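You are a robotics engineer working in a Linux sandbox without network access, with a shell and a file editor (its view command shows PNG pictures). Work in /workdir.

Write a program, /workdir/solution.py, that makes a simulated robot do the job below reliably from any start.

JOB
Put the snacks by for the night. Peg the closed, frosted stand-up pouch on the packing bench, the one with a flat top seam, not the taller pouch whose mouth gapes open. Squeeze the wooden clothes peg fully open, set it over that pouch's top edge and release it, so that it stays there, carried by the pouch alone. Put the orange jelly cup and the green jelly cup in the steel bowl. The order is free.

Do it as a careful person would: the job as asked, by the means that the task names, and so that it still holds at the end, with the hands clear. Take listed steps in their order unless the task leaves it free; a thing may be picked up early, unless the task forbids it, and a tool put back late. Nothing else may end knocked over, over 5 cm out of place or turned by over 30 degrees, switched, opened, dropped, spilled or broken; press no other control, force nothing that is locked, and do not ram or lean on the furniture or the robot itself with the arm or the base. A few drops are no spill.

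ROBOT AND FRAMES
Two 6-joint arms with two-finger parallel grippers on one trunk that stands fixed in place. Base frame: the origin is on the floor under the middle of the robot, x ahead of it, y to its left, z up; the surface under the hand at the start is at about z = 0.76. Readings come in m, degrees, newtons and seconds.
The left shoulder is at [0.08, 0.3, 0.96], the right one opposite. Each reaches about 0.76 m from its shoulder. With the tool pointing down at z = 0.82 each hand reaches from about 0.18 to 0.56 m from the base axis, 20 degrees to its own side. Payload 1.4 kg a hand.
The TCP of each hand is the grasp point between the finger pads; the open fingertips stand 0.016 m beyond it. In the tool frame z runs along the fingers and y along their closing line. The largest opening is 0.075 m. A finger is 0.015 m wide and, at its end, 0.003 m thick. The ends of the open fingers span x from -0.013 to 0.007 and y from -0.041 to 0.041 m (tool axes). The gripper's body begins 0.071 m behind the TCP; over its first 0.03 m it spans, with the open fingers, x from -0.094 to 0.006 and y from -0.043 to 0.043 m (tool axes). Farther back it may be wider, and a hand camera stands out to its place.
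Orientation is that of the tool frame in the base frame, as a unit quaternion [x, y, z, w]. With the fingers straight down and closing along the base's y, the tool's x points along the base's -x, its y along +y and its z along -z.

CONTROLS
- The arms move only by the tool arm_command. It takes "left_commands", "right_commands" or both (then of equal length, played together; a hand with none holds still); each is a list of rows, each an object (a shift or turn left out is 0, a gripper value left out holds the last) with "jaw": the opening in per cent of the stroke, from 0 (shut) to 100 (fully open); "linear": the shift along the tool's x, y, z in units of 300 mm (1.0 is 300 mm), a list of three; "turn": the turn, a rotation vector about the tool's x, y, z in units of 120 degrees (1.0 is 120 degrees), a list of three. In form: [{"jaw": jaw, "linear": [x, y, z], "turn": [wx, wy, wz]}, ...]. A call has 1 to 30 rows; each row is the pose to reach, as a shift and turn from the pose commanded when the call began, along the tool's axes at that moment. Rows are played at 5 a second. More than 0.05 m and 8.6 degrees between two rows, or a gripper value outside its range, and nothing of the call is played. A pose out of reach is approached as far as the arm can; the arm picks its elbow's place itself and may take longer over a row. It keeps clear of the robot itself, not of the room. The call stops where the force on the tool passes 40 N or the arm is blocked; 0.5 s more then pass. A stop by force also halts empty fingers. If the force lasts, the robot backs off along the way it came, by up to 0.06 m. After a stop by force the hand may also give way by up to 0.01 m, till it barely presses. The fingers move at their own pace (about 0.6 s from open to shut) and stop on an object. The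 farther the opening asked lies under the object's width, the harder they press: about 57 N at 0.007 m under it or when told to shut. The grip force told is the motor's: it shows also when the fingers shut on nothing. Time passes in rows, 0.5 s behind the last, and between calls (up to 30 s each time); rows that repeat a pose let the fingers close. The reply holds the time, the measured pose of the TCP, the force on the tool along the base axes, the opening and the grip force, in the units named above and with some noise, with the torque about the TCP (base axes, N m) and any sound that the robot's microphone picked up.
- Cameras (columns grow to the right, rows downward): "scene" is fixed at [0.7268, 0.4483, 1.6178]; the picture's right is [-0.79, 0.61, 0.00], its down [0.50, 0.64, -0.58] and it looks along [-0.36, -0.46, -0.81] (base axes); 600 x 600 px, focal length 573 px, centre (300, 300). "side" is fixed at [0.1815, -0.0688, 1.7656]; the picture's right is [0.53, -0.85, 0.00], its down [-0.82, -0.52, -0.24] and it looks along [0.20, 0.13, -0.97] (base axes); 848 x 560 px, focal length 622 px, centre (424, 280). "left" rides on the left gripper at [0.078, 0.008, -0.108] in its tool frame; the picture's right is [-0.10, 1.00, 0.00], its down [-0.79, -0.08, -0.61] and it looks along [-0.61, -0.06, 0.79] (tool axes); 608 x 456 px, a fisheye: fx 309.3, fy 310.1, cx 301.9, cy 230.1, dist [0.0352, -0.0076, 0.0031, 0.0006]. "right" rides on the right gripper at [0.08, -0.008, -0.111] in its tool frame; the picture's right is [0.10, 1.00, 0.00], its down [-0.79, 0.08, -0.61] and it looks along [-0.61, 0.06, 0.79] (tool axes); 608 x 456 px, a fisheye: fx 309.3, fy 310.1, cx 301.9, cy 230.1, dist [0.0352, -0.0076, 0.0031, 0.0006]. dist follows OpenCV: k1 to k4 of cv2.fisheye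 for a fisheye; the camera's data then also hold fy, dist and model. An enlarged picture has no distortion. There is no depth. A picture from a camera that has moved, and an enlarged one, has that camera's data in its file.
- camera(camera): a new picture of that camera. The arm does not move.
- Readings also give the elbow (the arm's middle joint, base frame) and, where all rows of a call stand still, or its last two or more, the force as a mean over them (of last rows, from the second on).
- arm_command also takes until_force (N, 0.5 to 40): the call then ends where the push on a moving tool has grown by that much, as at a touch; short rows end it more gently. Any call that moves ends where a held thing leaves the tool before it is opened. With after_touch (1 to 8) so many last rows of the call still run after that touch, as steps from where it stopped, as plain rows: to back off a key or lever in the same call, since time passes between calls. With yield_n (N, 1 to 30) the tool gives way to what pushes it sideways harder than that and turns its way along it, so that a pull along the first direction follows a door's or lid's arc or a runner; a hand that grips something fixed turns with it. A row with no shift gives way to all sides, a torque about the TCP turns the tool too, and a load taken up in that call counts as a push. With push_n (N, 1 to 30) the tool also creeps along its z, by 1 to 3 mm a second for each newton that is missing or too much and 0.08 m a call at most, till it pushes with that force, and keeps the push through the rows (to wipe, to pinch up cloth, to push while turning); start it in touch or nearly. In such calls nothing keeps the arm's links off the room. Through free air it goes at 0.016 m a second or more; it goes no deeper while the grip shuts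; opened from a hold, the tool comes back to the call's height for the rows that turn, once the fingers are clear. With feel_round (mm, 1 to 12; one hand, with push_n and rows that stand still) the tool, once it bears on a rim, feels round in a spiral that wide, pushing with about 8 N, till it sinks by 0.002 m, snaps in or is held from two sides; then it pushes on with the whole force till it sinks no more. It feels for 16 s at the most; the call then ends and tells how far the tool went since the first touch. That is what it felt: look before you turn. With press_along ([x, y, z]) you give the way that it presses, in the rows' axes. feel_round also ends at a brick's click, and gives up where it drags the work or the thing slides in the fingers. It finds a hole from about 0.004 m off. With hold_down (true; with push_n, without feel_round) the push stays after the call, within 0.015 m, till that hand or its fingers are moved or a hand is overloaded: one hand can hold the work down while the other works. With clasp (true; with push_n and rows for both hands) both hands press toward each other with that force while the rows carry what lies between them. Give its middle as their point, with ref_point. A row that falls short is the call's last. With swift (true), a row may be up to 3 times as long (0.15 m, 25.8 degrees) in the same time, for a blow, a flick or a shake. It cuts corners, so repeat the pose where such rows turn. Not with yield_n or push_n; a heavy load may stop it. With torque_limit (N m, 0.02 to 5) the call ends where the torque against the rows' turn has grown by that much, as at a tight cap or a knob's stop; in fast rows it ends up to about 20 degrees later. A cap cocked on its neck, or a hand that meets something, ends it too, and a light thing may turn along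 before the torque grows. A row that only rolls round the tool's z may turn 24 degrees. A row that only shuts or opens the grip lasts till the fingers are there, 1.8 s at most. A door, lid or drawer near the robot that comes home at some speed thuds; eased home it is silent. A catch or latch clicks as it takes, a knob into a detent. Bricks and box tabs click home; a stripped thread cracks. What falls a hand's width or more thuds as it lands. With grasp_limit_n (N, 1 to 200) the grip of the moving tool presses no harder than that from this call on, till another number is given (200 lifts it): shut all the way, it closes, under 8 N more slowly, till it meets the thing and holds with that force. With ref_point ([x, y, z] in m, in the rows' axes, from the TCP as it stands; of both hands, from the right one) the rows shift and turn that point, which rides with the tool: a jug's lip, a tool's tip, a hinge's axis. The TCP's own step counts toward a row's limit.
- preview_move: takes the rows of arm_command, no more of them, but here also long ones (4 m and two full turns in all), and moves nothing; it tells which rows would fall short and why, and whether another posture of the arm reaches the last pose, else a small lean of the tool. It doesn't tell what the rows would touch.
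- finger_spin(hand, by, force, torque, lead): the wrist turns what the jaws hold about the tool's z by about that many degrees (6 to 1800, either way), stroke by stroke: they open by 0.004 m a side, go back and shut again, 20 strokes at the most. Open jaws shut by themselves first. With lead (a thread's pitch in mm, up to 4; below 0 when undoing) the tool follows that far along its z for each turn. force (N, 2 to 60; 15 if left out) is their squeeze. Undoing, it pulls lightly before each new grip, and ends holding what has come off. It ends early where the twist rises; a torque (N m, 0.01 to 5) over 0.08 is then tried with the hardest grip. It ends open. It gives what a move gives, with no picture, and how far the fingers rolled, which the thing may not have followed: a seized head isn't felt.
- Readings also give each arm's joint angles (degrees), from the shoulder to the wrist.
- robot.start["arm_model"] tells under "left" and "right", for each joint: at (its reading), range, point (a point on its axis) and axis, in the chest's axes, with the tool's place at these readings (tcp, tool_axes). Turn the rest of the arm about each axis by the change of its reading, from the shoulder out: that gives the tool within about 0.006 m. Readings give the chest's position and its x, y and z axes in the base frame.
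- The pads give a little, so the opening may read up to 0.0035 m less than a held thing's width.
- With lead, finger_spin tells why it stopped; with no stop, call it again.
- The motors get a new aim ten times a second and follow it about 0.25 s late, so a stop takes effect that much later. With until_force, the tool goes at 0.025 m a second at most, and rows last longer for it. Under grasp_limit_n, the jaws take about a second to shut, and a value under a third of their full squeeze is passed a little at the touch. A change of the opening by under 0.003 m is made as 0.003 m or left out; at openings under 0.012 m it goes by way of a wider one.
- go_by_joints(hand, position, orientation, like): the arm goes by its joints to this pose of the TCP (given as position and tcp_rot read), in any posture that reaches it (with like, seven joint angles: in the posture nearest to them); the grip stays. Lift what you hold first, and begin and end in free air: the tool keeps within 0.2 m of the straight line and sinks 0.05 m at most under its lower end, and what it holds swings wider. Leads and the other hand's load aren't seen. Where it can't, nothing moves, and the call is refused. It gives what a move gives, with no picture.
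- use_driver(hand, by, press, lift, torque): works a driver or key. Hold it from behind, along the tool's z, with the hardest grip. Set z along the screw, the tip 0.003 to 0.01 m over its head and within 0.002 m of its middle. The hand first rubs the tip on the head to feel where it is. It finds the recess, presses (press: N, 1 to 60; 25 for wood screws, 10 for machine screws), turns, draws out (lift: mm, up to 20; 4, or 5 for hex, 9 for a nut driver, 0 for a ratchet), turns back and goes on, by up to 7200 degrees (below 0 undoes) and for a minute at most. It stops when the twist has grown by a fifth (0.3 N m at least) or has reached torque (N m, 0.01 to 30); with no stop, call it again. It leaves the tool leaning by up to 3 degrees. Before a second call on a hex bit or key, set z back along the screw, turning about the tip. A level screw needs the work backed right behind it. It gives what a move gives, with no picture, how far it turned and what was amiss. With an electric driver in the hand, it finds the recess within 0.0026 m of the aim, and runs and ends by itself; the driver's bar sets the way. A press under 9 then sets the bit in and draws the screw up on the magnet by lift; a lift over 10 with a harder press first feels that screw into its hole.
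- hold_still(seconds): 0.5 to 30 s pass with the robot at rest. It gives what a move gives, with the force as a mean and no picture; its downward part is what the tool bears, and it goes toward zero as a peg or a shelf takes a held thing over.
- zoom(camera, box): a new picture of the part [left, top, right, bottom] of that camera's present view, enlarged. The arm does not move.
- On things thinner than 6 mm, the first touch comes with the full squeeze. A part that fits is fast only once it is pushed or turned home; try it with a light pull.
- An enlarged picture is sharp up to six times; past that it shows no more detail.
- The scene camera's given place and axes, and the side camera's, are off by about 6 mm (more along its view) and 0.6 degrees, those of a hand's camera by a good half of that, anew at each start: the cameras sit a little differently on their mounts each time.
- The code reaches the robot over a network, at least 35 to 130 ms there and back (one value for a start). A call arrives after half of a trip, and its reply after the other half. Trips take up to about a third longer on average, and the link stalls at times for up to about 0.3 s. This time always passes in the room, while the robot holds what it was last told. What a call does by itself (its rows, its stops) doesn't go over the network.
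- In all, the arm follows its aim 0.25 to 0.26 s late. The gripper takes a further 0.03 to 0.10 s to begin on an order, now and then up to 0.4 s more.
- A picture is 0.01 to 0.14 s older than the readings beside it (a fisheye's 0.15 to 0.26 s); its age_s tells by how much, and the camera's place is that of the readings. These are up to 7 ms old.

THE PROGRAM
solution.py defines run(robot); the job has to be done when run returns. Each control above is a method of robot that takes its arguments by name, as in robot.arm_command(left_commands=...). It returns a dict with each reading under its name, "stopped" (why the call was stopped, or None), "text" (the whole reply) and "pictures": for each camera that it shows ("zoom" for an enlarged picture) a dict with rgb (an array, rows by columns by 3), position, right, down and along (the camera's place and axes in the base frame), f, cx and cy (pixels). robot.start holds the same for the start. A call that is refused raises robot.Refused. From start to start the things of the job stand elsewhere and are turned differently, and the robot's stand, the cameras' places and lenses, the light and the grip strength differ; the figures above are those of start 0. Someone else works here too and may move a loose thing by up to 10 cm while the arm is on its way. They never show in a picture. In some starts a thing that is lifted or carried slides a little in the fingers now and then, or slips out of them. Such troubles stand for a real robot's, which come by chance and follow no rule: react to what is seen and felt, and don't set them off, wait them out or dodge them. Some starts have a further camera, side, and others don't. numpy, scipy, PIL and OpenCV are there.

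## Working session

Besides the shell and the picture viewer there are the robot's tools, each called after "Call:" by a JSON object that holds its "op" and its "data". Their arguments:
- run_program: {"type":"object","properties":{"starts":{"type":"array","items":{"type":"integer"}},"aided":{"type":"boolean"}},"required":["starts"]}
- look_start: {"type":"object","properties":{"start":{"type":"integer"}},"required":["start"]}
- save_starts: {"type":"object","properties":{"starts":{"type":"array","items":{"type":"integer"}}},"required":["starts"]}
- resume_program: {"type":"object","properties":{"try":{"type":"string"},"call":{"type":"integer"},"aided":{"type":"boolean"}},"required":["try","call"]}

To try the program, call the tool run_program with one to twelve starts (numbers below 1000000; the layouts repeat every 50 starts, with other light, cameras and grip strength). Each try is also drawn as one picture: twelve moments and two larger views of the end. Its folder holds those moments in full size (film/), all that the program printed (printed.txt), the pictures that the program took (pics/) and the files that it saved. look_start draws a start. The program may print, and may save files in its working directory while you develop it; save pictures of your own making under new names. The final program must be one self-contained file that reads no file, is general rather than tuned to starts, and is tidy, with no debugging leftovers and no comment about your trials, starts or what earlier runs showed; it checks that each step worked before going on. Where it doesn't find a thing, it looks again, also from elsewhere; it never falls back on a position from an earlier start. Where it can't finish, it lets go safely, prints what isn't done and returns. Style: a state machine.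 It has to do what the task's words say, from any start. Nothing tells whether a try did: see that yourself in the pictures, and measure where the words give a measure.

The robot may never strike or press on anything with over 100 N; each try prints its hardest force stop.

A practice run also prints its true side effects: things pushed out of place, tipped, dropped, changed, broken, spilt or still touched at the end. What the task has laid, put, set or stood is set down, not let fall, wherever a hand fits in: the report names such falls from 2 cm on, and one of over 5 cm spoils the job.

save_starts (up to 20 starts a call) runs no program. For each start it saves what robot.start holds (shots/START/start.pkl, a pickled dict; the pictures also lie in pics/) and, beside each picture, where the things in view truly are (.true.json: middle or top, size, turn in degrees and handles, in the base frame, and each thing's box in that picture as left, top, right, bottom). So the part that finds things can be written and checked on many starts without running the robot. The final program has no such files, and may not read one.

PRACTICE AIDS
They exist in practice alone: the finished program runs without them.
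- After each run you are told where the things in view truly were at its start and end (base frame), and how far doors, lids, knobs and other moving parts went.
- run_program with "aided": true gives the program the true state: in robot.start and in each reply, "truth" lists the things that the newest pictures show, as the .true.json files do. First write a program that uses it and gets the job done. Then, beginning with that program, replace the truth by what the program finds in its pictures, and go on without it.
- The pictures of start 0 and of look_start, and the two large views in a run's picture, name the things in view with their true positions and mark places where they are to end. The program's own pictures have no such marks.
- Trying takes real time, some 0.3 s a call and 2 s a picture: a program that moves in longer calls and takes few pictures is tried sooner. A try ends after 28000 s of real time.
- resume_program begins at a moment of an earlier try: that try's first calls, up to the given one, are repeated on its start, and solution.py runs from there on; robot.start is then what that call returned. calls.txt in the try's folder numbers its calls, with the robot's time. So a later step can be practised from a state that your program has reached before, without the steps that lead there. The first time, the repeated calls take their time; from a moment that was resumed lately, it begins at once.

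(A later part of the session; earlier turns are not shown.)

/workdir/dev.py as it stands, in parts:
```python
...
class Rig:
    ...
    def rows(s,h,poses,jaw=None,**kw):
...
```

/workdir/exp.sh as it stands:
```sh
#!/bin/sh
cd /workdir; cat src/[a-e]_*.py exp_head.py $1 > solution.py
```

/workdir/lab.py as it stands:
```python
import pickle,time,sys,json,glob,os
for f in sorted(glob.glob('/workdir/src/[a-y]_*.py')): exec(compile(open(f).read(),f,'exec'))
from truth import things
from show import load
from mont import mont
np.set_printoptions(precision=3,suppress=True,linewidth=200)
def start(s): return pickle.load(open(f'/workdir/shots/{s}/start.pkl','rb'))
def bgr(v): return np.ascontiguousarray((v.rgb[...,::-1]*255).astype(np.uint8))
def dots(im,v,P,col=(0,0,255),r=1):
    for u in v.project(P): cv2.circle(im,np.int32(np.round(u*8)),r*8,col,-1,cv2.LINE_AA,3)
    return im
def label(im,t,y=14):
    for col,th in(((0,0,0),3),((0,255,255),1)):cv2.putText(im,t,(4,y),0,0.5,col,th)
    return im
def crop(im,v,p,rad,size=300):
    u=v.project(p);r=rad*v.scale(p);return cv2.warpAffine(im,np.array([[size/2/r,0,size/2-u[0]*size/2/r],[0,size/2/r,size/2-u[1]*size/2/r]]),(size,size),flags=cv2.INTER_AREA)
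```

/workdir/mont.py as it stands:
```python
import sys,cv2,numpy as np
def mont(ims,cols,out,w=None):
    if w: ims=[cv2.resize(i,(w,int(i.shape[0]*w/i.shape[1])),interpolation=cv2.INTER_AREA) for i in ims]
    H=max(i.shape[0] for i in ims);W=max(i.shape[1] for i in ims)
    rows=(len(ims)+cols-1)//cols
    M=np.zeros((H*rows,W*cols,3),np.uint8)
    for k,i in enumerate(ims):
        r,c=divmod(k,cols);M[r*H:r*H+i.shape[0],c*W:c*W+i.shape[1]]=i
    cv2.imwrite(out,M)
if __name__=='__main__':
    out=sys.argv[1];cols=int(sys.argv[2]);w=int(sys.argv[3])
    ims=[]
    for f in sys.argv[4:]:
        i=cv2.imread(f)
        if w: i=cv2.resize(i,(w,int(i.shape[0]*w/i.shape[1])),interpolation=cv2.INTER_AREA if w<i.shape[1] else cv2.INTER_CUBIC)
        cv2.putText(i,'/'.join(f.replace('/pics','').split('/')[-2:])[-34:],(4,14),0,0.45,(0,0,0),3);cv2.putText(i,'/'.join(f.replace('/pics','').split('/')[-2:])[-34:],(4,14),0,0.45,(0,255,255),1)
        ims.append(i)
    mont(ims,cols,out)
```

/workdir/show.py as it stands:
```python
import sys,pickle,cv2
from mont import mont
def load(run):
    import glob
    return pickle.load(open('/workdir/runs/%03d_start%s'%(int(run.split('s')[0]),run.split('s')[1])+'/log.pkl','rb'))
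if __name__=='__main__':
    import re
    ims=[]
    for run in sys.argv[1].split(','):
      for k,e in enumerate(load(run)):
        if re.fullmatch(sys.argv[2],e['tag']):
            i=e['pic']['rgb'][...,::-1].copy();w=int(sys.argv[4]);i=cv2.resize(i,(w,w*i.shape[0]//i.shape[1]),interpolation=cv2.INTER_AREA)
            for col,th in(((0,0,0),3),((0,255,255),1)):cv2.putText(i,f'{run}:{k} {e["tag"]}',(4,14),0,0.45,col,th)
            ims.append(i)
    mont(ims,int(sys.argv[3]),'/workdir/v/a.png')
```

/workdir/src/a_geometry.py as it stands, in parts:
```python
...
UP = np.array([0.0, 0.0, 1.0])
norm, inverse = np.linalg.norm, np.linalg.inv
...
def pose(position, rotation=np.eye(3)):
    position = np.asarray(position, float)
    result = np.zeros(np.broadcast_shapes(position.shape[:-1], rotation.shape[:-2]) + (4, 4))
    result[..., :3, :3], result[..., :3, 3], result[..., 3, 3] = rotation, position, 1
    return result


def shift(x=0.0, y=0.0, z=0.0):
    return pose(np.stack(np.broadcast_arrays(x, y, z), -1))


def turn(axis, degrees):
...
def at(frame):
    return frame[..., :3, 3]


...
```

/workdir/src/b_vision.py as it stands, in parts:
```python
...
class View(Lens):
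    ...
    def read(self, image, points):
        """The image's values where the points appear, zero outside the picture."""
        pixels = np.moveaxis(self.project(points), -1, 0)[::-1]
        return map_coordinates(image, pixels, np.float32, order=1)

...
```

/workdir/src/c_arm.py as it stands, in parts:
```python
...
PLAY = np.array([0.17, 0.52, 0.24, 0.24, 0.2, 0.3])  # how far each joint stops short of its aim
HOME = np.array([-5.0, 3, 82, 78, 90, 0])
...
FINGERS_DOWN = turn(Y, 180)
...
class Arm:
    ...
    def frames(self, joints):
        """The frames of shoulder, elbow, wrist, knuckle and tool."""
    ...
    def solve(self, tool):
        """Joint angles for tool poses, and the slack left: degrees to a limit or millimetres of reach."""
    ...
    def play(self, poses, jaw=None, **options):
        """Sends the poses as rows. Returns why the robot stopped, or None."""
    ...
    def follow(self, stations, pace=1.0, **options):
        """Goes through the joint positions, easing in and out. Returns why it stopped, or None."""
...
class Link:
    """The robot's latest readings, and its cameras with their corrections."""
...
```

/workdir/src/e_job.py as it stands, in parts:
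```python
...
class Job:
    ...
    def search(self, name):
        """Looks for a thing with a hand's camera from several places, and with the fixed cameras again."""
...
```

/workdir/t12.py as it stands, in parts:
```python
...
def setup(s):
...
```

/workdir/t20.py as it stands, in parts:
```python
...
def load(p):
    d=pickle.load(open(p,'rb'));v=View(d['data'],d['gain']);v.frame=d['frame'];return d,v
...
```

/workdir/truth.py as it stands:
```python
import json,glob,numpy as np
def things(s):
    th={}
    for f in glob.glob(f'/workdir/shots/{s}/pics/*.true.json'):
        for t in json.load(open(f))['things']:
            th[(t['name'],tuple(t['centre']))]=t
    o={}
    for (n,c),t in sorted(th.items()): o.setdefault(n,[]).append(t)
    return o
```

```bash
cd /workdir/runs && for r in 02[0-9]_* 03[0-9]_* 04[0-6]_*; do echo "== $r $(ls -l --time-style=+%H:%M $r/film.png | awk '{print $6}') $(tail -1 $r/calls.txt | cut -c1-20): $(tail -2 $r/printed.txt | tr '\n' '/' | cut -c1-210)"; done
```

```text
== 020_start0 00:00 183 204.2 s arm_comm: hover [-8.1 -0.9  7.2] [-9.9 -0.3  1.5] -> [-9.6  0.5  4.2] 0.75 0.76 0.0083 [[455, 111, 948], [481, 107, 841]] [3]/hover [-6.6  2.5  6.3] [-7.3  2.4  4.2] -> [-6.9  1.6  1.3] 0.75 0.53 0.0083 [[447, 133, 945],
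== 021_start0 00:00 183 205.2 s zoom: back [-24.5   2.   17.9] 0.94 0.32 0.0302 [[513, 144, 765], [479, 111, 839]] [None]/end [-24.3   2.4  17.5] 0.94 0.30 0.0302 [[513, 144, 765], [479, 111, 839]] [None]/
== 022_start0 00:00 97 118.1 s zoom: dz -4.0 dy 0.0 -> [-21.4   0.9  22.4] [0.0, -1.06, 1.43, -1.31, 0.0, -0.0] [-0.12, -0.0, 0.28, -0.3, -0.07, -0.11]/dz -4.0 dy 0.0 -> [-21.3   0.9  19.3] [0.0, -0.06, 0.99, -0.93, 0.0, -0.0] [0.07, -0.11, 1.17, 
== 023_start0 00:00 220 245.3 s arm_comm: 
== 024_start0 00:00 89 109.8 s zoom: dz -3.0 dy 0.0 F2.7 [ -8.6   0.6 -13. ] 1.00 0.67 0.0083 [[472, 111, 944], [479, 110, 840]] [1]/dz -3.0 dy 0.0 F3.6 [ -8.5   0.4 -13.7] 1.00 0.68 0.0083 [[473, 110, 943], [480, 110, 840]] [1]/
== 025_start0 00:00 98 118.9 s zoom: back [-24.9   2.2   6.5] 1.00 0.35 0.0305 [[503, -27, 766], [479, 111, 839]] [None]/end [-25.1   2.    3.6] 1.00 0.35 0.0305 [[503, -27, 766], [479, 111, 839]] [None]/
== 026_start0 00:00 115 135.8 s zoom: open 0.03 [ -3.8  -3.5 -10.7] 1.00 0.32 0.03 [[469, 224, 765], [479, 113, 838]] [None, 90] [-0.0] 0.1/end [ -4.6  -3.9 -11.2] 1.00 0.32 0.03 [[469, 224, 765], [479, 113, 838]] [None, 90] [-0.0] 0.1/
== 027_start0 00:00 125 137.9 s zoom: F1.1 [ -2.2  -5.1 -25.6] 1.00 0.32 0.0 [[481, 174, 765], [479, 114, 838]] [None, 90] [-0.0] 17.7/F1.6 [ -1.   -5.  -27.6] 1.00 0.36 0.0 [[481, 174, 765], [479, 114, 838]] [None, 90] [-0.0] 17.4/
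== 028_start0 00:00 36 40.7 s zoom: away [{'centre': [0.479, 0.111, 0.839], 'corners': [[0.544, 0.113, 0.919], [0.414, 0.116, 0.919], [0.414, 0.111, 0.897], [0.544, 0.107, 0.885]], 'top_z': 0.919}]/home [{'centre': [0.479, 0.111, 0.839], 'corners
== 029_start0 00:00 39 46.6 s zoom:     raise Setback(f'the {name} is not where it was')/<run_path>.Setback: the peg is not where it was/
== 030_start0 00:00 93 126.4 s arm_comma:  [    0.      0.      0.   1000. ]]/not done: peg/
== 031_start0 00:00 118 145.6 s zoom: dz -3.0 dy 0.0 F3.4 [ -7.5  -4.1 -26.5] 0.88 0.76 0.0085 [[469, 110, 930], [479, 111, 837]] [None, 97] [12.0] 26.3/dz -3.0 dy 0.0 F2.8 [ -8.1  -4.5 -27.6] 0.88 0.81 0.0085 [[469, 110, 928], [479, 111, 837]] [No
== 032_start0 00:00 118 145.2 s zoom: dz -4.0 dy 0.0 F1.9 [ -9.8   0.6 -21.3] 0.88 0.74 0.0085 [[468, 112, 935], [479, 111, 839]] [None, 96] [12.0] 26.0/dz -4.0 dy 0.0 F0.7 [-10.7   0.6 -23.9] 0.88 0.76 0.0085 [[468, 112, 932], [479, 111, 839]] [No
== 033_start0 00:00 133 206.7 s zoom: later 176.0 [([475, 276, 766], -0.0, None), ([475, 276, 769], None, 180)]/later 206.7 [([475, 276, 766], -0.0, None), ([475, 276, 769], None, 180)]/
== 034_start0 00:00 139 181.8 s zoom:  171.2 [506  19 765] -0.0 tilt 90 w 0.0127 [0.0, 0.0, 1.0] / 181.8 [506  19 765] -0.0 tilt 90 w 0.0127 [0.0, 0.0, 1.0] /
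== 035_start0 00:00 93 134.0 s zoom:  133.9 [427 179 766] -0.0 tilt 180 w 0.0455 [0.52, 0.85, 0.0] /[None]/
== 036_start0 00:00 128 174.4 s zoom:  174.3 [457  76 765] -0.0 tilt 90 w 0.0445 [0.0, 0.0, -1.0] /[None]/
== 037_start0 00:00 129 157.8 s zoom:  152.1 [468  84 875] -0.0 tilt 82 w 0.0445 [0.86, 0.46, -0.23] / 157.7 [445  83 765] -0.0 tilt 90 w 0.0445 [0.0, 0.0, 1.0] /
== 038_start0 00:00 97 143.8 s hold_stil:  142.6 [470 112 952] 7.4 tilt 94 w 0.0447 [1.0, 0.0, -0.06] /[0]/
== 039_start0 00:00 97 118.3 s hold_stil:  117.1 [504 174 765] -0.0 tilt 90 w 0.0455 [0.0, 0.0, -1.0] /[None]/
== 040_start0 00:00 95 116.5 s hold_stil:  115.4 [476 180 765] -0.0 tilt 90 w 0.0445 [0.0, 0.0, 1.0] /[None]/
== 041_start0 00:00 95 117.6 s zoom:  116.3 [735  75 836] -0.0 tilt 49 w 0.0445 [-0.48, 0.64, 0.61] SOUND/ 117.5 [786   4 765] -0.0 tilt 90 w 0.0445 [0.0, 0.0, -1.0] /
== 042_start0 00:00 107 138.1 s arm_comm: limits (18,) F 30.1 136.7 [470 112 951] 12.0 tilt 96 w 0.008 [1.0, 0.0, -0.07] /   open (None, None) 138.1 [525 178 765] -0.0 tilt 90 w 0.019 [0.01, 0.0, -1.0] SOUND/
== 043_start0 00:00 95 116.8 s arm_comma: SOUND/   open (None, None) 116.8 [532 183 766] -0.0 tilt 180 w 0.0198 [0.88, 0.47, 0.01] SOUND/
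== 044_start0 00:00 96 118.6 s arm_comma: creep F 41.3 (None, None) [0.4653, 0.1134, 0.9772] 117.4 [469 112 950] 12.0 tilt 96 w 0.008 [1.0, -0.03, -0.06] /14 F 41.0 (None, None) [0.4653, 0.1134, 0.9771] 118.6 [469 112 950] 12.0 tilt 96 w 0.008 [1.0, -0
== 045_start0 00:00 85 106.6 s arm_comma: 0.0095 F 0.0 (None, None) 106.6 [529 259 765] -0.0 tilt 90 w 0.0085 [0.0, 0.0, -1.0] SOUND/
== 046_start0 00:00 85 106.2 s arm_comma: 0.0118 F 0.0 (None, None) 106.2 [498 136 872] -0.0 tilt 56 w 0.0135 [0.04, 0.56, -0.83] SOUND/
```

```bash
cd /workdir && cat > t23.py <<'E'
from lab import *
import re
for r in sys.argv[1:]:
    L=open(f'runs/{r}/log.txt').read().split('\n');rows=[];n=None;on=False
    for l in L:
        if 'FEEL_EDGE' in l:on=True
        if 'LET_GO' in l:break
        m=re.search(r'#(\d+) \w+ pouch',l)
        if m:n=int(m[1])
        m=re.search(r'pivot est \[(.*?)\] true \[(.*?)\]',l)
        if m and on:
            d=pickle.load(open(f'runs/{r}/fit{n:03d}.pkl','rb'));e,t=[np.array(x.split(),float) for x in m.groups()]
            p=d['tool']@shift(.024,0,.06)
            rows.append([t[2],e[2]-t[2],at(p)[2]*1000-920-t[2],d['out'][0][2,3]*1000-864.5,e[1]])
    a=np.array(rows);a[:,2]-=np.median(a[:,2]);print(r,'sd vis',a[:,1].std().round(2),'read',a[:,2].std().round(2),'mix',(a[:,1]+a[:,2]).std().round(2)/2)
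    for k,nm in enumerate(('true','vis ','read')):print(nm,' '.join(f'{x:4.1f}' if k else f'{x:4.0f}' for x in a[:44,k]))
E
python3 t23.py 053_start0 053_start2 053_start5 053_start14
```

```text
053_start0 sd vis 0.53 read 0.37 mix 0.325
true   12   10    7    5    4    4    3    3    1   -0   -0   -0   -0   -0    5    5    4    2    2    2    2    2    2    2    2    2    1    1   -0   -0   -0   -0   -0   -1    2    8    6    5    2    1    1   -0   -1   -1
vis  -0.7 -0.6 -0.7 -0.3 -0.3 -0.1 -0.2 -0.3 -1.4 -0.9 -0.7 -0.5 -0.1  0.6 -0.6 -1.1 -1.4 -0.9 -0.1 -0.8 -0.9 -1.3 -1.0 -0.4 -1.0 -1.1  0.1 -1.0 -0.8 -1.1 -0.3 -0.9 -1.1 -1.1 -0.8 -1.0 -1.0 -2.0 -1.0 -1.5 -1.4 -1.8 -0.5 -0.8
read  0.7  0.3 -0.0 -0.1  0.2  0.5 -0.2 -0.3 -0.1 -0.2 -0.2 -0.0 -0.0  0.1 -0.6 -0.1 -0.2  0.4  0.2  0.4  0.4 -0.3 -0.3 -0.1 -0.1 -0.5  0.3 -0.7 -0.4 -0.4 -0.5 -0.6 -0.6  0.3  0.2 -0.1  0.3  0.0  0.8  0.5  0.2  0.1  0.7  0.6
053_start2 sd vis 0.33 read 0.36 mix 0.315
true   15   13    7    7    7    5    6    6    6    4    4    3    2   -0   -0   -0   -0   -0   -0    3    3    3    3    3    3    3    3    3    3    1    1   -0   -0   -0   -0   -0   -0   -0    3    4    4    2   -0   -1
vis  -2.0 -1.7 -1.4 -0.6 -1.4 -0.8 -1.3 -1.7 -1.6 -1.3 -0.6 -1.5 -1.5 -1.2 -1.0 -1.5 -1.4 -1.0 -1.8 -1.2 -1.3 -1.5 -1.7 -2.1 -1.5 -1.8 -1.7 -1.4 -1.5 -1.5 -1.8 -1.1 -1.8 -1.3 -1.6 -1.5 -1.7 -1.6 -1.7 -1.5 -1.6 -1.3 -1.7 -1.6
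read -0.6  0.3  0.3  0.5 -0.1  0.7 -0.1 -0.1  0.0  0.3  0.4  0.2 -0.2  0.4  0.0  0.1  0.1  0.1 -0.6 -0.5 -0.2 -0.2 -0.2 -0.2 -0.3 -0.7 -0.4 -0.1  0.2  0.1  0.1  0.5  0.0  0.0 -0.1 -0.1 -0.1 -0.5 -0.4 -0.2 -0.3  0.3  0.1  0.3
053_start5 sd vis 0.83 read 0.34 mix 0.525
true   15   13   11    7    5    4    4    5    4    4    6   10    7    5    5    5    4    4    7   10   11   11    9    8    8    6    5    4    3
vis  -2.7 -3.2 -3.2 -2.7 -1.6 -1.6 -1.6 -2.5 -1.0 -0.9 -0.7 -3.1 -2.8 -3.5 -3.8 -3.2 -2.8 -2.1 -3.2 -3.0 -3.4 -2.4 -3.3 -3.1 -3.4 -2.7 -3.7 -3.0 -2.9
read  0.4 -0.3  0.0  0.0  0.6 -0.1 -0.1 -0.4  0.6  0.6 -0.1 -0.7  0.2 -0.2 -0.3 -0.3  0.3  0.3 -0.4  0.1 -0.3  0.3 -0.3  0.2 -0.2  0.4 -0.3  0.2  0.4
053_start14 sd vis 0.4 read 0.31 mix 0.315
true   13   13    7    4    4    2    2   -0   -0   -0   -0   -0    6    2    2    3    2    3   -0   -0   -1   -1   -1   -1   -1   -3   -1    6   11    5   -3
vis   0.6  0.0  0.6  0.6  0.2 -0.3  0.3  0.6  0.7  0.4  0.0  0.2  0.7  0.0  0.6 -0.5  0.2 -0.2  0.4  1.0  0.3  0.7  0.7  0.7  0.9 -0.4  0.6  1.0 -0.2  0.3  0.1
read  0.3 -0.6  0.4  0.1 -0.1  0.0 -0.2  0.3  0.3  0.1 -0.1 -0.1 -0.5 -0.3  0.3 -0.3  0.3 -0.4 -0.0  0.3  0.0 -0.1  0.1  0.2  0.2 -0.8  0.3 -0.2 -0.5 -0.2  0.3
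```

```bash
cd /workdir && cat > e16.py <<'E'
def run(robot):
    link = Link(robot); arm = link.arms['left']
    f = open('log.txt', 'w', buffering=1)
    tool = shift(0.5, 0.11, 1.03) @ FINGERS_DOWN @ turn(Y, -38)
    arm.follow([HOME]); arm.follow([arm.solve(tool)[0]])
    M = shift(0.024, 0, 0.06); tip = lambda: at(arm.tool @ M)
    rad = np.array([0.44, -0.19, 0]); rad /= norm(rad); tan = np.cross(UP, rad)
    def nudge(d, share):
        aim = arm.solve(arm.command)[0]; ch = arm.solve(pose(d) @ arm.command)[0] - aim
        slack = np.where(abs(ch) > 0.03, np.sign(ch) * np.maximum(share * PLAY - np.sign(ch) * arm.lead, 0), 0)
        arm.play([arm.frames(aim + ch + slack)[-1]], until_force=35)
    for share in (0.0, 0.4, 0.8):
        for name, ax in (('tan', tan), ('rad', rad)):
            out = []
            for d in (-0.006, 0.0015, -0.003, 0.005):
                arm.play([shift(z=0.012) @ tool] * 2); arm.play([shift(z=0.006) @ tool, tool, tool])
                goal = tip() + d * ax; low = 0
                for k in range(14):
                    e = goal - tip(); a, z = e @ ax, e[2]; low = max(low, z)
                    if abs(a) < 0.0004 and abs(z) < 0.001: break
                    nudge(a * ax * (abs(a) > 0.0004) + z * UP * (abs(z) > 0.001), share)
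                goal = tip() - 0.006 * UP; zs = []
                for j in range(10):
                    e = goal - tip()
                    if abs(e[2]) < 0.0005: break
                    nudge(np.clip(e[2], -0.002, 0.002) * UP, share); zs.append(f'{(tip() - goal)[2] * 1000:.1f}')
                out.append(f'n{k} low{low * 1000:.1f} [{" ".join(zs)}] drift{(tip() - goal) @ ax * 1000:.1f}')
            print(share, name, ' | '.join(out), file=f)
E
./exp.sh e16.py
```

```text
(no output)
```

Call:
{"op": "run_program", "data": {"starts": [3], "aided": true}}

```text
start 3: the program ran to its end; ended at 289 s after 343 calls; force stops 0; side effects: none; picture: runs/056_start3/film.png
truly, at the start (base frame, m): clothes peg jaw middle [0.36, 0.077, 0.769], turned to -0.0 degrees (shut 0.0, open 12.0); clothes peg middle [0.357, 0.081, 0.763], turned -47.0 degrees; green wafer roll pouch middle [0.578, 0.104, 0.84], turned 11.0 degrees; jelly cup middle [0.331, 0.185, 0.771], turned 170.0 degrees; steel mixing bowl middle [0.692, -0.184, 0.805], turned -106.0 degrees; jelly cup middle [0.451, -0.254, 0.771], turned 132.0 degrees; memo pad middle [0.579, 0.23, 0.764], turned -110.0 degrees; sealer timer dial middle [0.561, -0.465, 0.791], turned to 0.0 degrees (shut 0.0, open 240.0); clear wrapper middle [0.621, 0.261, 0.76], its own corners [[0.588, 0.299, 0.76], [0.58, 0.23, 0.76], [0.655, 0.222, 0.76], [0.662, 0.291, 0.76]], 100% lying open; sealer arm middle [0.713, -0.47, 0.902], turned to -0.0 degrees (shut 0.0, open 20.0); heat sealer middle [0.73, -0.47, 0.809], turned -90.0 degrees; tea carton flap middle [0.727, 0.112, 0.768], turned to 52.0 degrees (shut 0.0, open 88.0)
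truly, at the end (base frame, m): clothes peg jaw middle [0.36, 0.077, 0.769], turned to -0.0 degrees (shut 0.0, open 12.0); clothes peg middle [0.357, 0.081, 0.763], turned -47.0 degrees; green wafer roll pouch middle [0.578, 0.104, 0.84], turned 11.0 degrees; jelly cup middle [0.331, 0.185, 0.771], turned 170.0 degrees; steel mixing bowl middle [0.692, -0.184, 0.805], turned -106.0 degrees; jelly cup middle [0.451, -0.254, 0.771], turned 132.0 degrees; sealer timer dial middle [0.561, -0.465, 0.791], turned to 0.0 degrees (shut 0.0, open 240.0); memo pad middle [0.579, 0.23, 0.764], turned -110.0 degrees; clear wrapper middle [0.621, 0.261, 0.76], its own corners [[0.588, 0.299, 0.76], [0.58, 0.23, 0.76], [0.655, 0.222, 0.76], [0.662, 0.291, 0.76]], 100% lying open; tea carton flap middle [0.727, 0.112, 0.768], turned to 52.0 degrees (shut 0.0, open 88.0); sealer arm middle [0.713, -0.47, 0.902], turned to -0.0 degrees (shut 0.0, open 20.0); tea carton middle [0.793, 0.117, 0.772], turned 94.0 degrees; foil tea packet middle [0.795, 0.117, 0.77], turned 94.0 degrees; heat sealer middle [0.73, -0.47, 0.809], turned -90.0 degrees
truly, parts that move: clothes peg jaw turns from 0 (shut) to 12 (open) degrees: -0 at the start, -0 to -0 on the way, -0 at the end; sealer timer dial turns from 0 (shut) to 240 (open) degrees: 0 at the start, 0 to 0 on the way, 0 at the end; sealer arm turns from 0 (shut) to 20 (open) degrees: -0 at the start, -0 to -0 on the way, -0 at the end; tea carton flap turns from 0 (shut) to 88 (open) degrees: 52 at the start, 52 to 52 on the way, 52 at the end
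```

```bash
cd /workdir && cat runs/056_start3/log.txt
```

```text
0.0 tan n4 low0.0 [6.1 4.3 -0.3] drift0.0 | n3 low0.9 [4.7 0.4] drift-0.1 | n5 low0.9 [4.3 2.9 1.2 -1.0 -1.2 -1.2 -1.2 -0.0] drift-0.6 | n2 low0.7 [5.4 1.4 -1.0 -1.6 -0.1] drift-0.1
0.0 rad n2 low6.8 [6.2 5.4 2.6 -0.1] drift0.4 | n13 low6.2 [4.0 1.4 1.0 1.0 -1.1 -0.6 -0.5 -0.5 3.5 3.3] drift0.3 | n5 low2.4 [3.9 1.7 0.6 -3.8 -2.7 -2.0 1.0 1.1 -2.0 2.2] drift0.7 | n13 low4.2 [6.9 5.7 0.9 0.8 -2.9 -2.2 0.4] drift-1.7
0.4 tan n3 low0.6 [4.8 3.5 0.7 -1.1 -1.0 -0.8 -0.8 0.9 1.2 0.4] drift0.6 | n4 low2.1 [4.3 3.1 -0.0] drift-0.4 | n2 low0.0 [6.4 4.1 3.0 -0.3] drift-0.7 | n6 low2.0 [3.5 0.3] drift0.0
0.4 rad n13 low5.9 [3.7 2.5 0.3] drift-0.4 | n5 low3.4 [5.7 1.2 -1.3 -1.8 -1.4 2.2 2.3 1.8 0.1] drift0.6 | n13 low3.4 [3.3 0.4] drift-1.2 | n4 low2.0 [3.0 2.6 -1.8 -3.5 -0.4] drift-0.6
0.8 tan n3 low0.2 [6.5 3.2 0.1] drift-0.3 | n13 low2.1 [6.4 6.4 4.1 3.3 0.1] drift-1.2 | n2 low2.0 [6.7 5.2 3.0 3.6 1.1 -1.1 -2.4 -1.2 0.4] drift-1.3 | n2 low0.3 [5.6 3.1 1.0 -0.1] drift-0.6
0.8 rad n1 low0.7 [3.9 2.2 -0.5] drift0.8 | n13 low5.3 [4.8 3.8 0.9 0.8 -1.0 -2.3 0.6 0.6 0.6 0.6] drift1.1 | n4 low0.9 [7.6 5.2 2.0 1.1 -0.8 -3.0 -2.9 0.1] drift1.8 | n13 low3.6 [8.5 6.1 4.9 1.7 0.8 -0.8 -1.0 -1.0 -1.1 -0.6] drift-0.1
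```

```bash
cd /workdir && cat > t24.py <<'E'
from t12 import *
import re
arm=setup(0)[0].arms['left']
for r in sys.argv[1:]:
    L=open(f'runs/{r}/log.txt').read().split('\n');rows=[];n=None;on=False;cr=(0,0)
    for l in L:
        if 'FEEL_EDGE' in l:on=True
        if 'STRADDLE' in l:break
        m=re.search(r'#(\d+) \w+ pouch',l)
        if m:n=int(m[1])
        m=re.search(r'rise (\S+) across (\S+)',l)
        if m:cr=float(m[1]),float(m[2])
        m=re.search(r'pivot est \[(.*?)\] true \[(.*?)\]',l)
        if m and on:
            d=pickle.load(open(f'runs/{r}/fit{n:03d}.pkl','rb'));t=np.array(m[2].split(),float)
            rows.append([*cr,t[2],at(d['tool']@shift(.024,0,.06))[2]*1000,*arm.solve(d['tool'])[0]*100])
    a=np.array(rows);print(r,np.round(a[0,4:]/100))
    for p,q in zip(a,a[1:]):print(f'  cmd {q[0]:4.1f},{q[1]:4.1f} true {q[2]:3.0f} dz {q[3]-p[3]:4.1f} dq',' '.join(f'{x:4.0f}' for x in (q-p)[4:]))
E
python3 t24.py 053_start0 053_start2 053_start14
```

```text
053_start0 [ 27.  18.  82.  50. 102.  20.]
  cmd -3.3,-1.5 true  10 dz -2.3 dq   23  -41  125 -139  -33   37
  cmd -2.6, 2.3 true   7 dz -3.4 dq  -10    9   52  -22   26  -13
  cmd -1.3, 0.0 true   5 dz -2.1 dq    3  -19   71  -48   12    1
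  cmd -1.0,-0.0 true   4 dz -0.7 dq   -1    0   16  -21  -11    1
  cmd -1.0, 0.0 true   4 dz  0.4 dq   -4  -10   15  -30    7   -9
  cmd -1.0, 0.0 true   3 dz -1.7 dq    9    8   24  -16   -1   11
  cmd -1.0, 0.0 true   3 dz -0.1 dq   -1   -3    6   -3   -0   -1
  cmd -1.0, 0.0 true   1 dz -1.8 dq    1   -3   44  -42    0    1
  cmd -1.0, 0.0 true  -0 dz -1.1 dq   -1   -7   39  -46    5   -4
  cmd -1.0, 0.0 true  -0 dz  0.0 dq    1   -2    3   -0    0    1
  cmd -1.0, 0.0 true  -0 dz  0.1 dq    3    2   -2  -11    6    1
053_start2 [ 28.  21.  73.  64. 112.  43.]
  cmd -4.0, 1.1 true  13 dz -1.1 dq   12    5   26  -62   -3   -5
  cmd -3.3,-1.7 true   7 dz -6.0 dq    3  -24  165  -98   36   28
  cmd  0.0, 0.8 true   7 dz  0.2 dq   -3   -5    4  -16  -21  -13
  cmd -1.4, 0.0 true   7 dz -0.6 dq    8   -4   27  -45   11   15
  cmd  0.0,-1.1 true   5 dz -1.2 dq   -6  -15   41    9   11  -13
  cmd  0.0, 1.4 true   6 dz  0.2 dq    7    6   -7  -21    8   13
  cmd -1.0, 0.0 true   6 dz  0.0 dq    1    3   -5    1    0    1
  cmd -1.0, 0.0 true   6 dz  0.1 dq   -7  -18   27  -35  -15   -9
  cmd -1.0,-0.0 true   4 dz -1.7 dq    2    4   30  -16    4    5
  cmd -1.0,-0.0 true   4 dz  0.1 dq    5    1   -1   -9    8    1
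  cmd -1.0,-0.0 true   3 dz -1.2 dq   -6    6   20  -31   -0   -5
  cmd -1.0,-0.0 true   2 dz -1.4 dq   -3  -11   46  -41  -13   -3
  cmd -1.0,-0.0 true  -0 dz -1.4 dq    7   -4   38  -34    1   -5
  cmd -1.0,-0.0 true  -0 dz -0.4 dq    3   10   -4    3   15   16
  cmd -1.0,-0.0 true  -0 dz  0.0 dq    2   -9   19  -40   -3    8
  cmd -1.0,-0.0 true  -0 dz  0.0 dq    0    0    0    0    0    0
053_start14 [  9.  44.  50.  53.  42. -50.]
  cmd -4.0,-0.7 true  13 dz -0.9 dq    2  -22   72  -76    0   -4
  cmd -4.0,-0.0 true   7 dz -5.0 dq   -4  -23  157 -138   -2    9
  cmd -1.9, 0.0 true   4 dz -3.3 dq    5  -17   95  -68   11    4
  cmd -1.0,-0.0 true   4 dz -0.3 dq   -1   13  -15   14  -16  -20
  cmd -1.0,-0.4 true   2 dz -1.9 dq    0  -16   63  -40    8   12
  cmd -1.0,-0.0 true   2 dz -0.2 dq    2   -7   20  -34    9    9
  cmd -1.0,-0.0 true  -0 dz -1.5 dq    0  -12   56  -44    0    0
  cmd -1.0,-0.0 true  -0 dz  0.0 dq    0   -3    6   -3    0    0
  cmd -1.0,-0.0 true  -0 dz -0.2 dq    6   -5   25  -51    3    1
  cmd -1.0, 0.0 true  -0 dz -0.2 dq   -2   -1    6   -3   -1   -3
```

```bash
cd /workdir && ls && wc -l src/*.py && cat build.sh && cat src/a_geometry.py
```

```text
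__pycache__
build.sh
dev.py
e1.py
e10.py
e11.py
e12.py
e13.py
e14.py
e15.py
e16.py
e2.py
e3.py
e4.py
e5.py
e6.py
e7.py
e8.py
e9.py
ed.py
exp.sh
exp_head.py
kin.py
lab.py
lg.sh
mont.py
mouth.py
pics
rings.pkl
runs
shots
show.py
solution.py
src
src_old1
start0
strip.py
t1.py
t10.py
t11.py
t12.py
t13.py
t14.py
t15.py
t16.py
t17.py
t18.py
t19.py
t2.py
t20.py
t21.py
t22.py
t23.py
t24.py
t3.py
t4.py
t5.py
t6.py
t7.py
t8.py
t9.py
truth.py
v
  142 src/a_geometry.py
  409 src/b_vision.py
  214 src/c_arm.py
  245 src/d_plan.py
  530 src/e_job.py
   94 src/z_debug.py
 1634 total
#!/bin/sh
cd /workdir
if [ "$1" = final ]; then cat src/[a-y]_*.py > solution.py; else cat src/*.py > solution.py; fi
python3 -c "import ast;ast.parse(open('solution.py').read())" && wc -l solution.py
"""Puts both jelly cups in the steel bowl and pegs the closed wafer-roll pouch.

Poses are 4 x 4 matrices in the base frame. Lengths are in metres, angles in degrees.
"""
import collections
import itertools
import operator

import cv2
import numpy as np
from scipy.ndimage import binary_fill_holes, map_coordinates
from scipy.optimize import least_squares
from scipy.spatial.transform import Rotation

# ------------------------------------------------------------------ geometry

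X, Y, Z = 0, 1, 2
UP = np.array([0.0, 0.0, 1.0])
norm, inverse = np.linalg.norm, np.linalg.inv
first, second = operator.itemgetter(0), operator.itemgetter(1)


def pose(position, rotation=np.eye(3)):
    position = np.asarray(position, float)
    result = np.zeros(np.broadcast_shapes(position.shape[:-1], rotation.shape[:-2]) + (4, 4))
    result[..., :3, :3], result[..., :3, 3], result[..., 3, 3] = rotation, position, 1
    return result


def shift(x=0.0, y=0.0, z=0.0):
    return pose(np.stack(np.broadcast_arrays(x, y, z), -1))


def turn(axis, degrees):
    angle = np.radians(degrees)
    result = pose(np.zeros(np.shape(angle) + (3,)))
    i, j = (axis + 1) % 3, (axis + 2) % 3
    result[..., i, i] = result[..., j, j] = np.cos(angle)
    result[..., j, i], result[..., i, j] = np.sin(angle), -np.sin(angle)
    return result


def twist(step):
    """The pose for a shift (first three numbers) and a rotation vector (last three)."""
    return pose(step[:3], Rotation.from_rotvec(step[3:], degrees=True).as_matrix())


def untwist(frame):
    return np.r_[frame[:3, 3], Rotation.from_matrix(frame[:3, :3]).as_rotvec(degrees=True)]


def at(frame):
    return frame[..., :3, 3]


def carry(frame, points):
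    """Points given in a frame, expressed in that frame's parent."""
    return np.asarray(points) @ np.swapaxes(frame[..., :3, :3], -1, -2) + at(frame)[..., None, :]


def heading(frame):
    return np.degrees(np.arctan2(frame[1, X], frame[0, X]))


def level(frame, height):
    """The frame stood upright at a height, with its place and heading kept."""
    return shift(frame[X, 3], frame[Y, 3], height) @ turn(Z, heading(frame))


def apart(a, b):
    """The level distance between two poses."""
    return norm(at(a)[..., :2] - at(b)[..., :2], axis=-1)


def grid(*values):
    """All combinations of the values, one array for each argument."""
    return np.array(list(itertools.product(*values)), float).T


def circle(radius, height=0.0, count=36):
    return carry(turn(Z, np.arange(count) * 360 / count), [[radius, 0, height]])[:, 0]


# ------------------------------------------------------------------ the things of the job

BENCH = 0.76

# Jelly cup: stands on its flange. Origin in the middle of the flange.
CUP = [circle(0.0195, 0.0005),
       np.r_[circle(0.0145, 0.001), circle(0.012, 0.016), circle(0.007, 0.0225)]]

# Bowl: part of a sphere with a flat bottom. Origin in the middle of the rim.
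BOWL_RIM, BOWL_SPHERE, BOWL_HEIGHT, BOWL_DEPTH = 0.1, 0.094, 0.09, 0.087

# Peg: origin at the hinge, x toward the mouth, y along the hinge.
PEG_HALF, PEG_OPEN, PEG_ON_SEAM = np.array([0.036, 0.005, 0.006]), 12.0, 7.5

# Closed pouch: origin amid the upper ends of its wafer rolls, x along the seam.
ROLLS_HEIGHT, SEAM_TOP, POUCH_HALF = 0.1045, 0.0545, np.array([0.065, 0.024, 0.08])
ROLL_ENDS = 0.001 * np.array([
    [-29.7, -12.5, -1.3], [-14.0, -11.7, -0.8], [0.3, -11.7, 0.0], [13.5, -10.7, -1.3],
    [32.0, -11.0, 1.3], [-38.0, 0.7, 0.1], [-21.2, -0.3, -0.3], [-8.6, 1.3, 0.7],
    [7.2, 0.4, 1.0], [23.2, -0.8, -1.3], [36.8, -1.2, -0.2], [-31.1, 11.5, -0.8],
    [-14.5, 11.3, 1.1], [0.1, 11.8, 0.2], [14.5, 10.5, 0.8], [29.4, 12.3, 0.7]])

# Heat sealer, only an obstacle: half size of its base, and its raised lever seen from there.
SEALER_HALF = np.array([0.16, 0.04, 0.04])
SEALER_LEVER = shift(-0.017, 0, 0.102) @ turn(Y, 20)


CUPS = ('green', 'orange')
MOUTH = shift(PEG_HALF[X])

# The ways in which each thing can rest, seen from a level frame on the bench under it.
RESTS = {
    'peg': [shift(z=PEG_HALF[Z]), shift(z=PEG_HALF[Y]) @ turn(X, 90)],
    'bowl': [shift(z=BOWL_HEIGHT)],
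    'pouch': [shift(z=ROLLS_HEIGHT)],
    **dict.fromkeys(CUPS, [shift(), shift(-0.004, 0, 0.0177) @ turn(Y, 115), shift(z=0.0225) @ turn(Y, 180)]),
}


def footprint(name, place):
    """The level frame on the bench under a thing, and the way it rests there."""
    rest = max(RESTS[name], key=lambda rest: rest[Z, :3] @ place[Z, :3])
    return level(place @ inverse(rest), BENCH), rest


def settle(name, place):
    """The nearest pose in which a thing rests on the bench."""
    foot, rest = footprint(name, place)
    return foot @ rest


def peg_slats(opening=0.0):
    """The peg's two slats as convex pieces."""
    profile = [(0.036, 0), (0.036, 0.006), (-0.036, 0.006), (-0.036, 0.004), (0, 0)]
    slat = np.array([(x, y, z) for x, z in profile for y in (-0.005, 0.005)])
    slat = carry(turn(Y, -opening / 2), slat)
    return [slat, slat * [1, 1, -1]]
```

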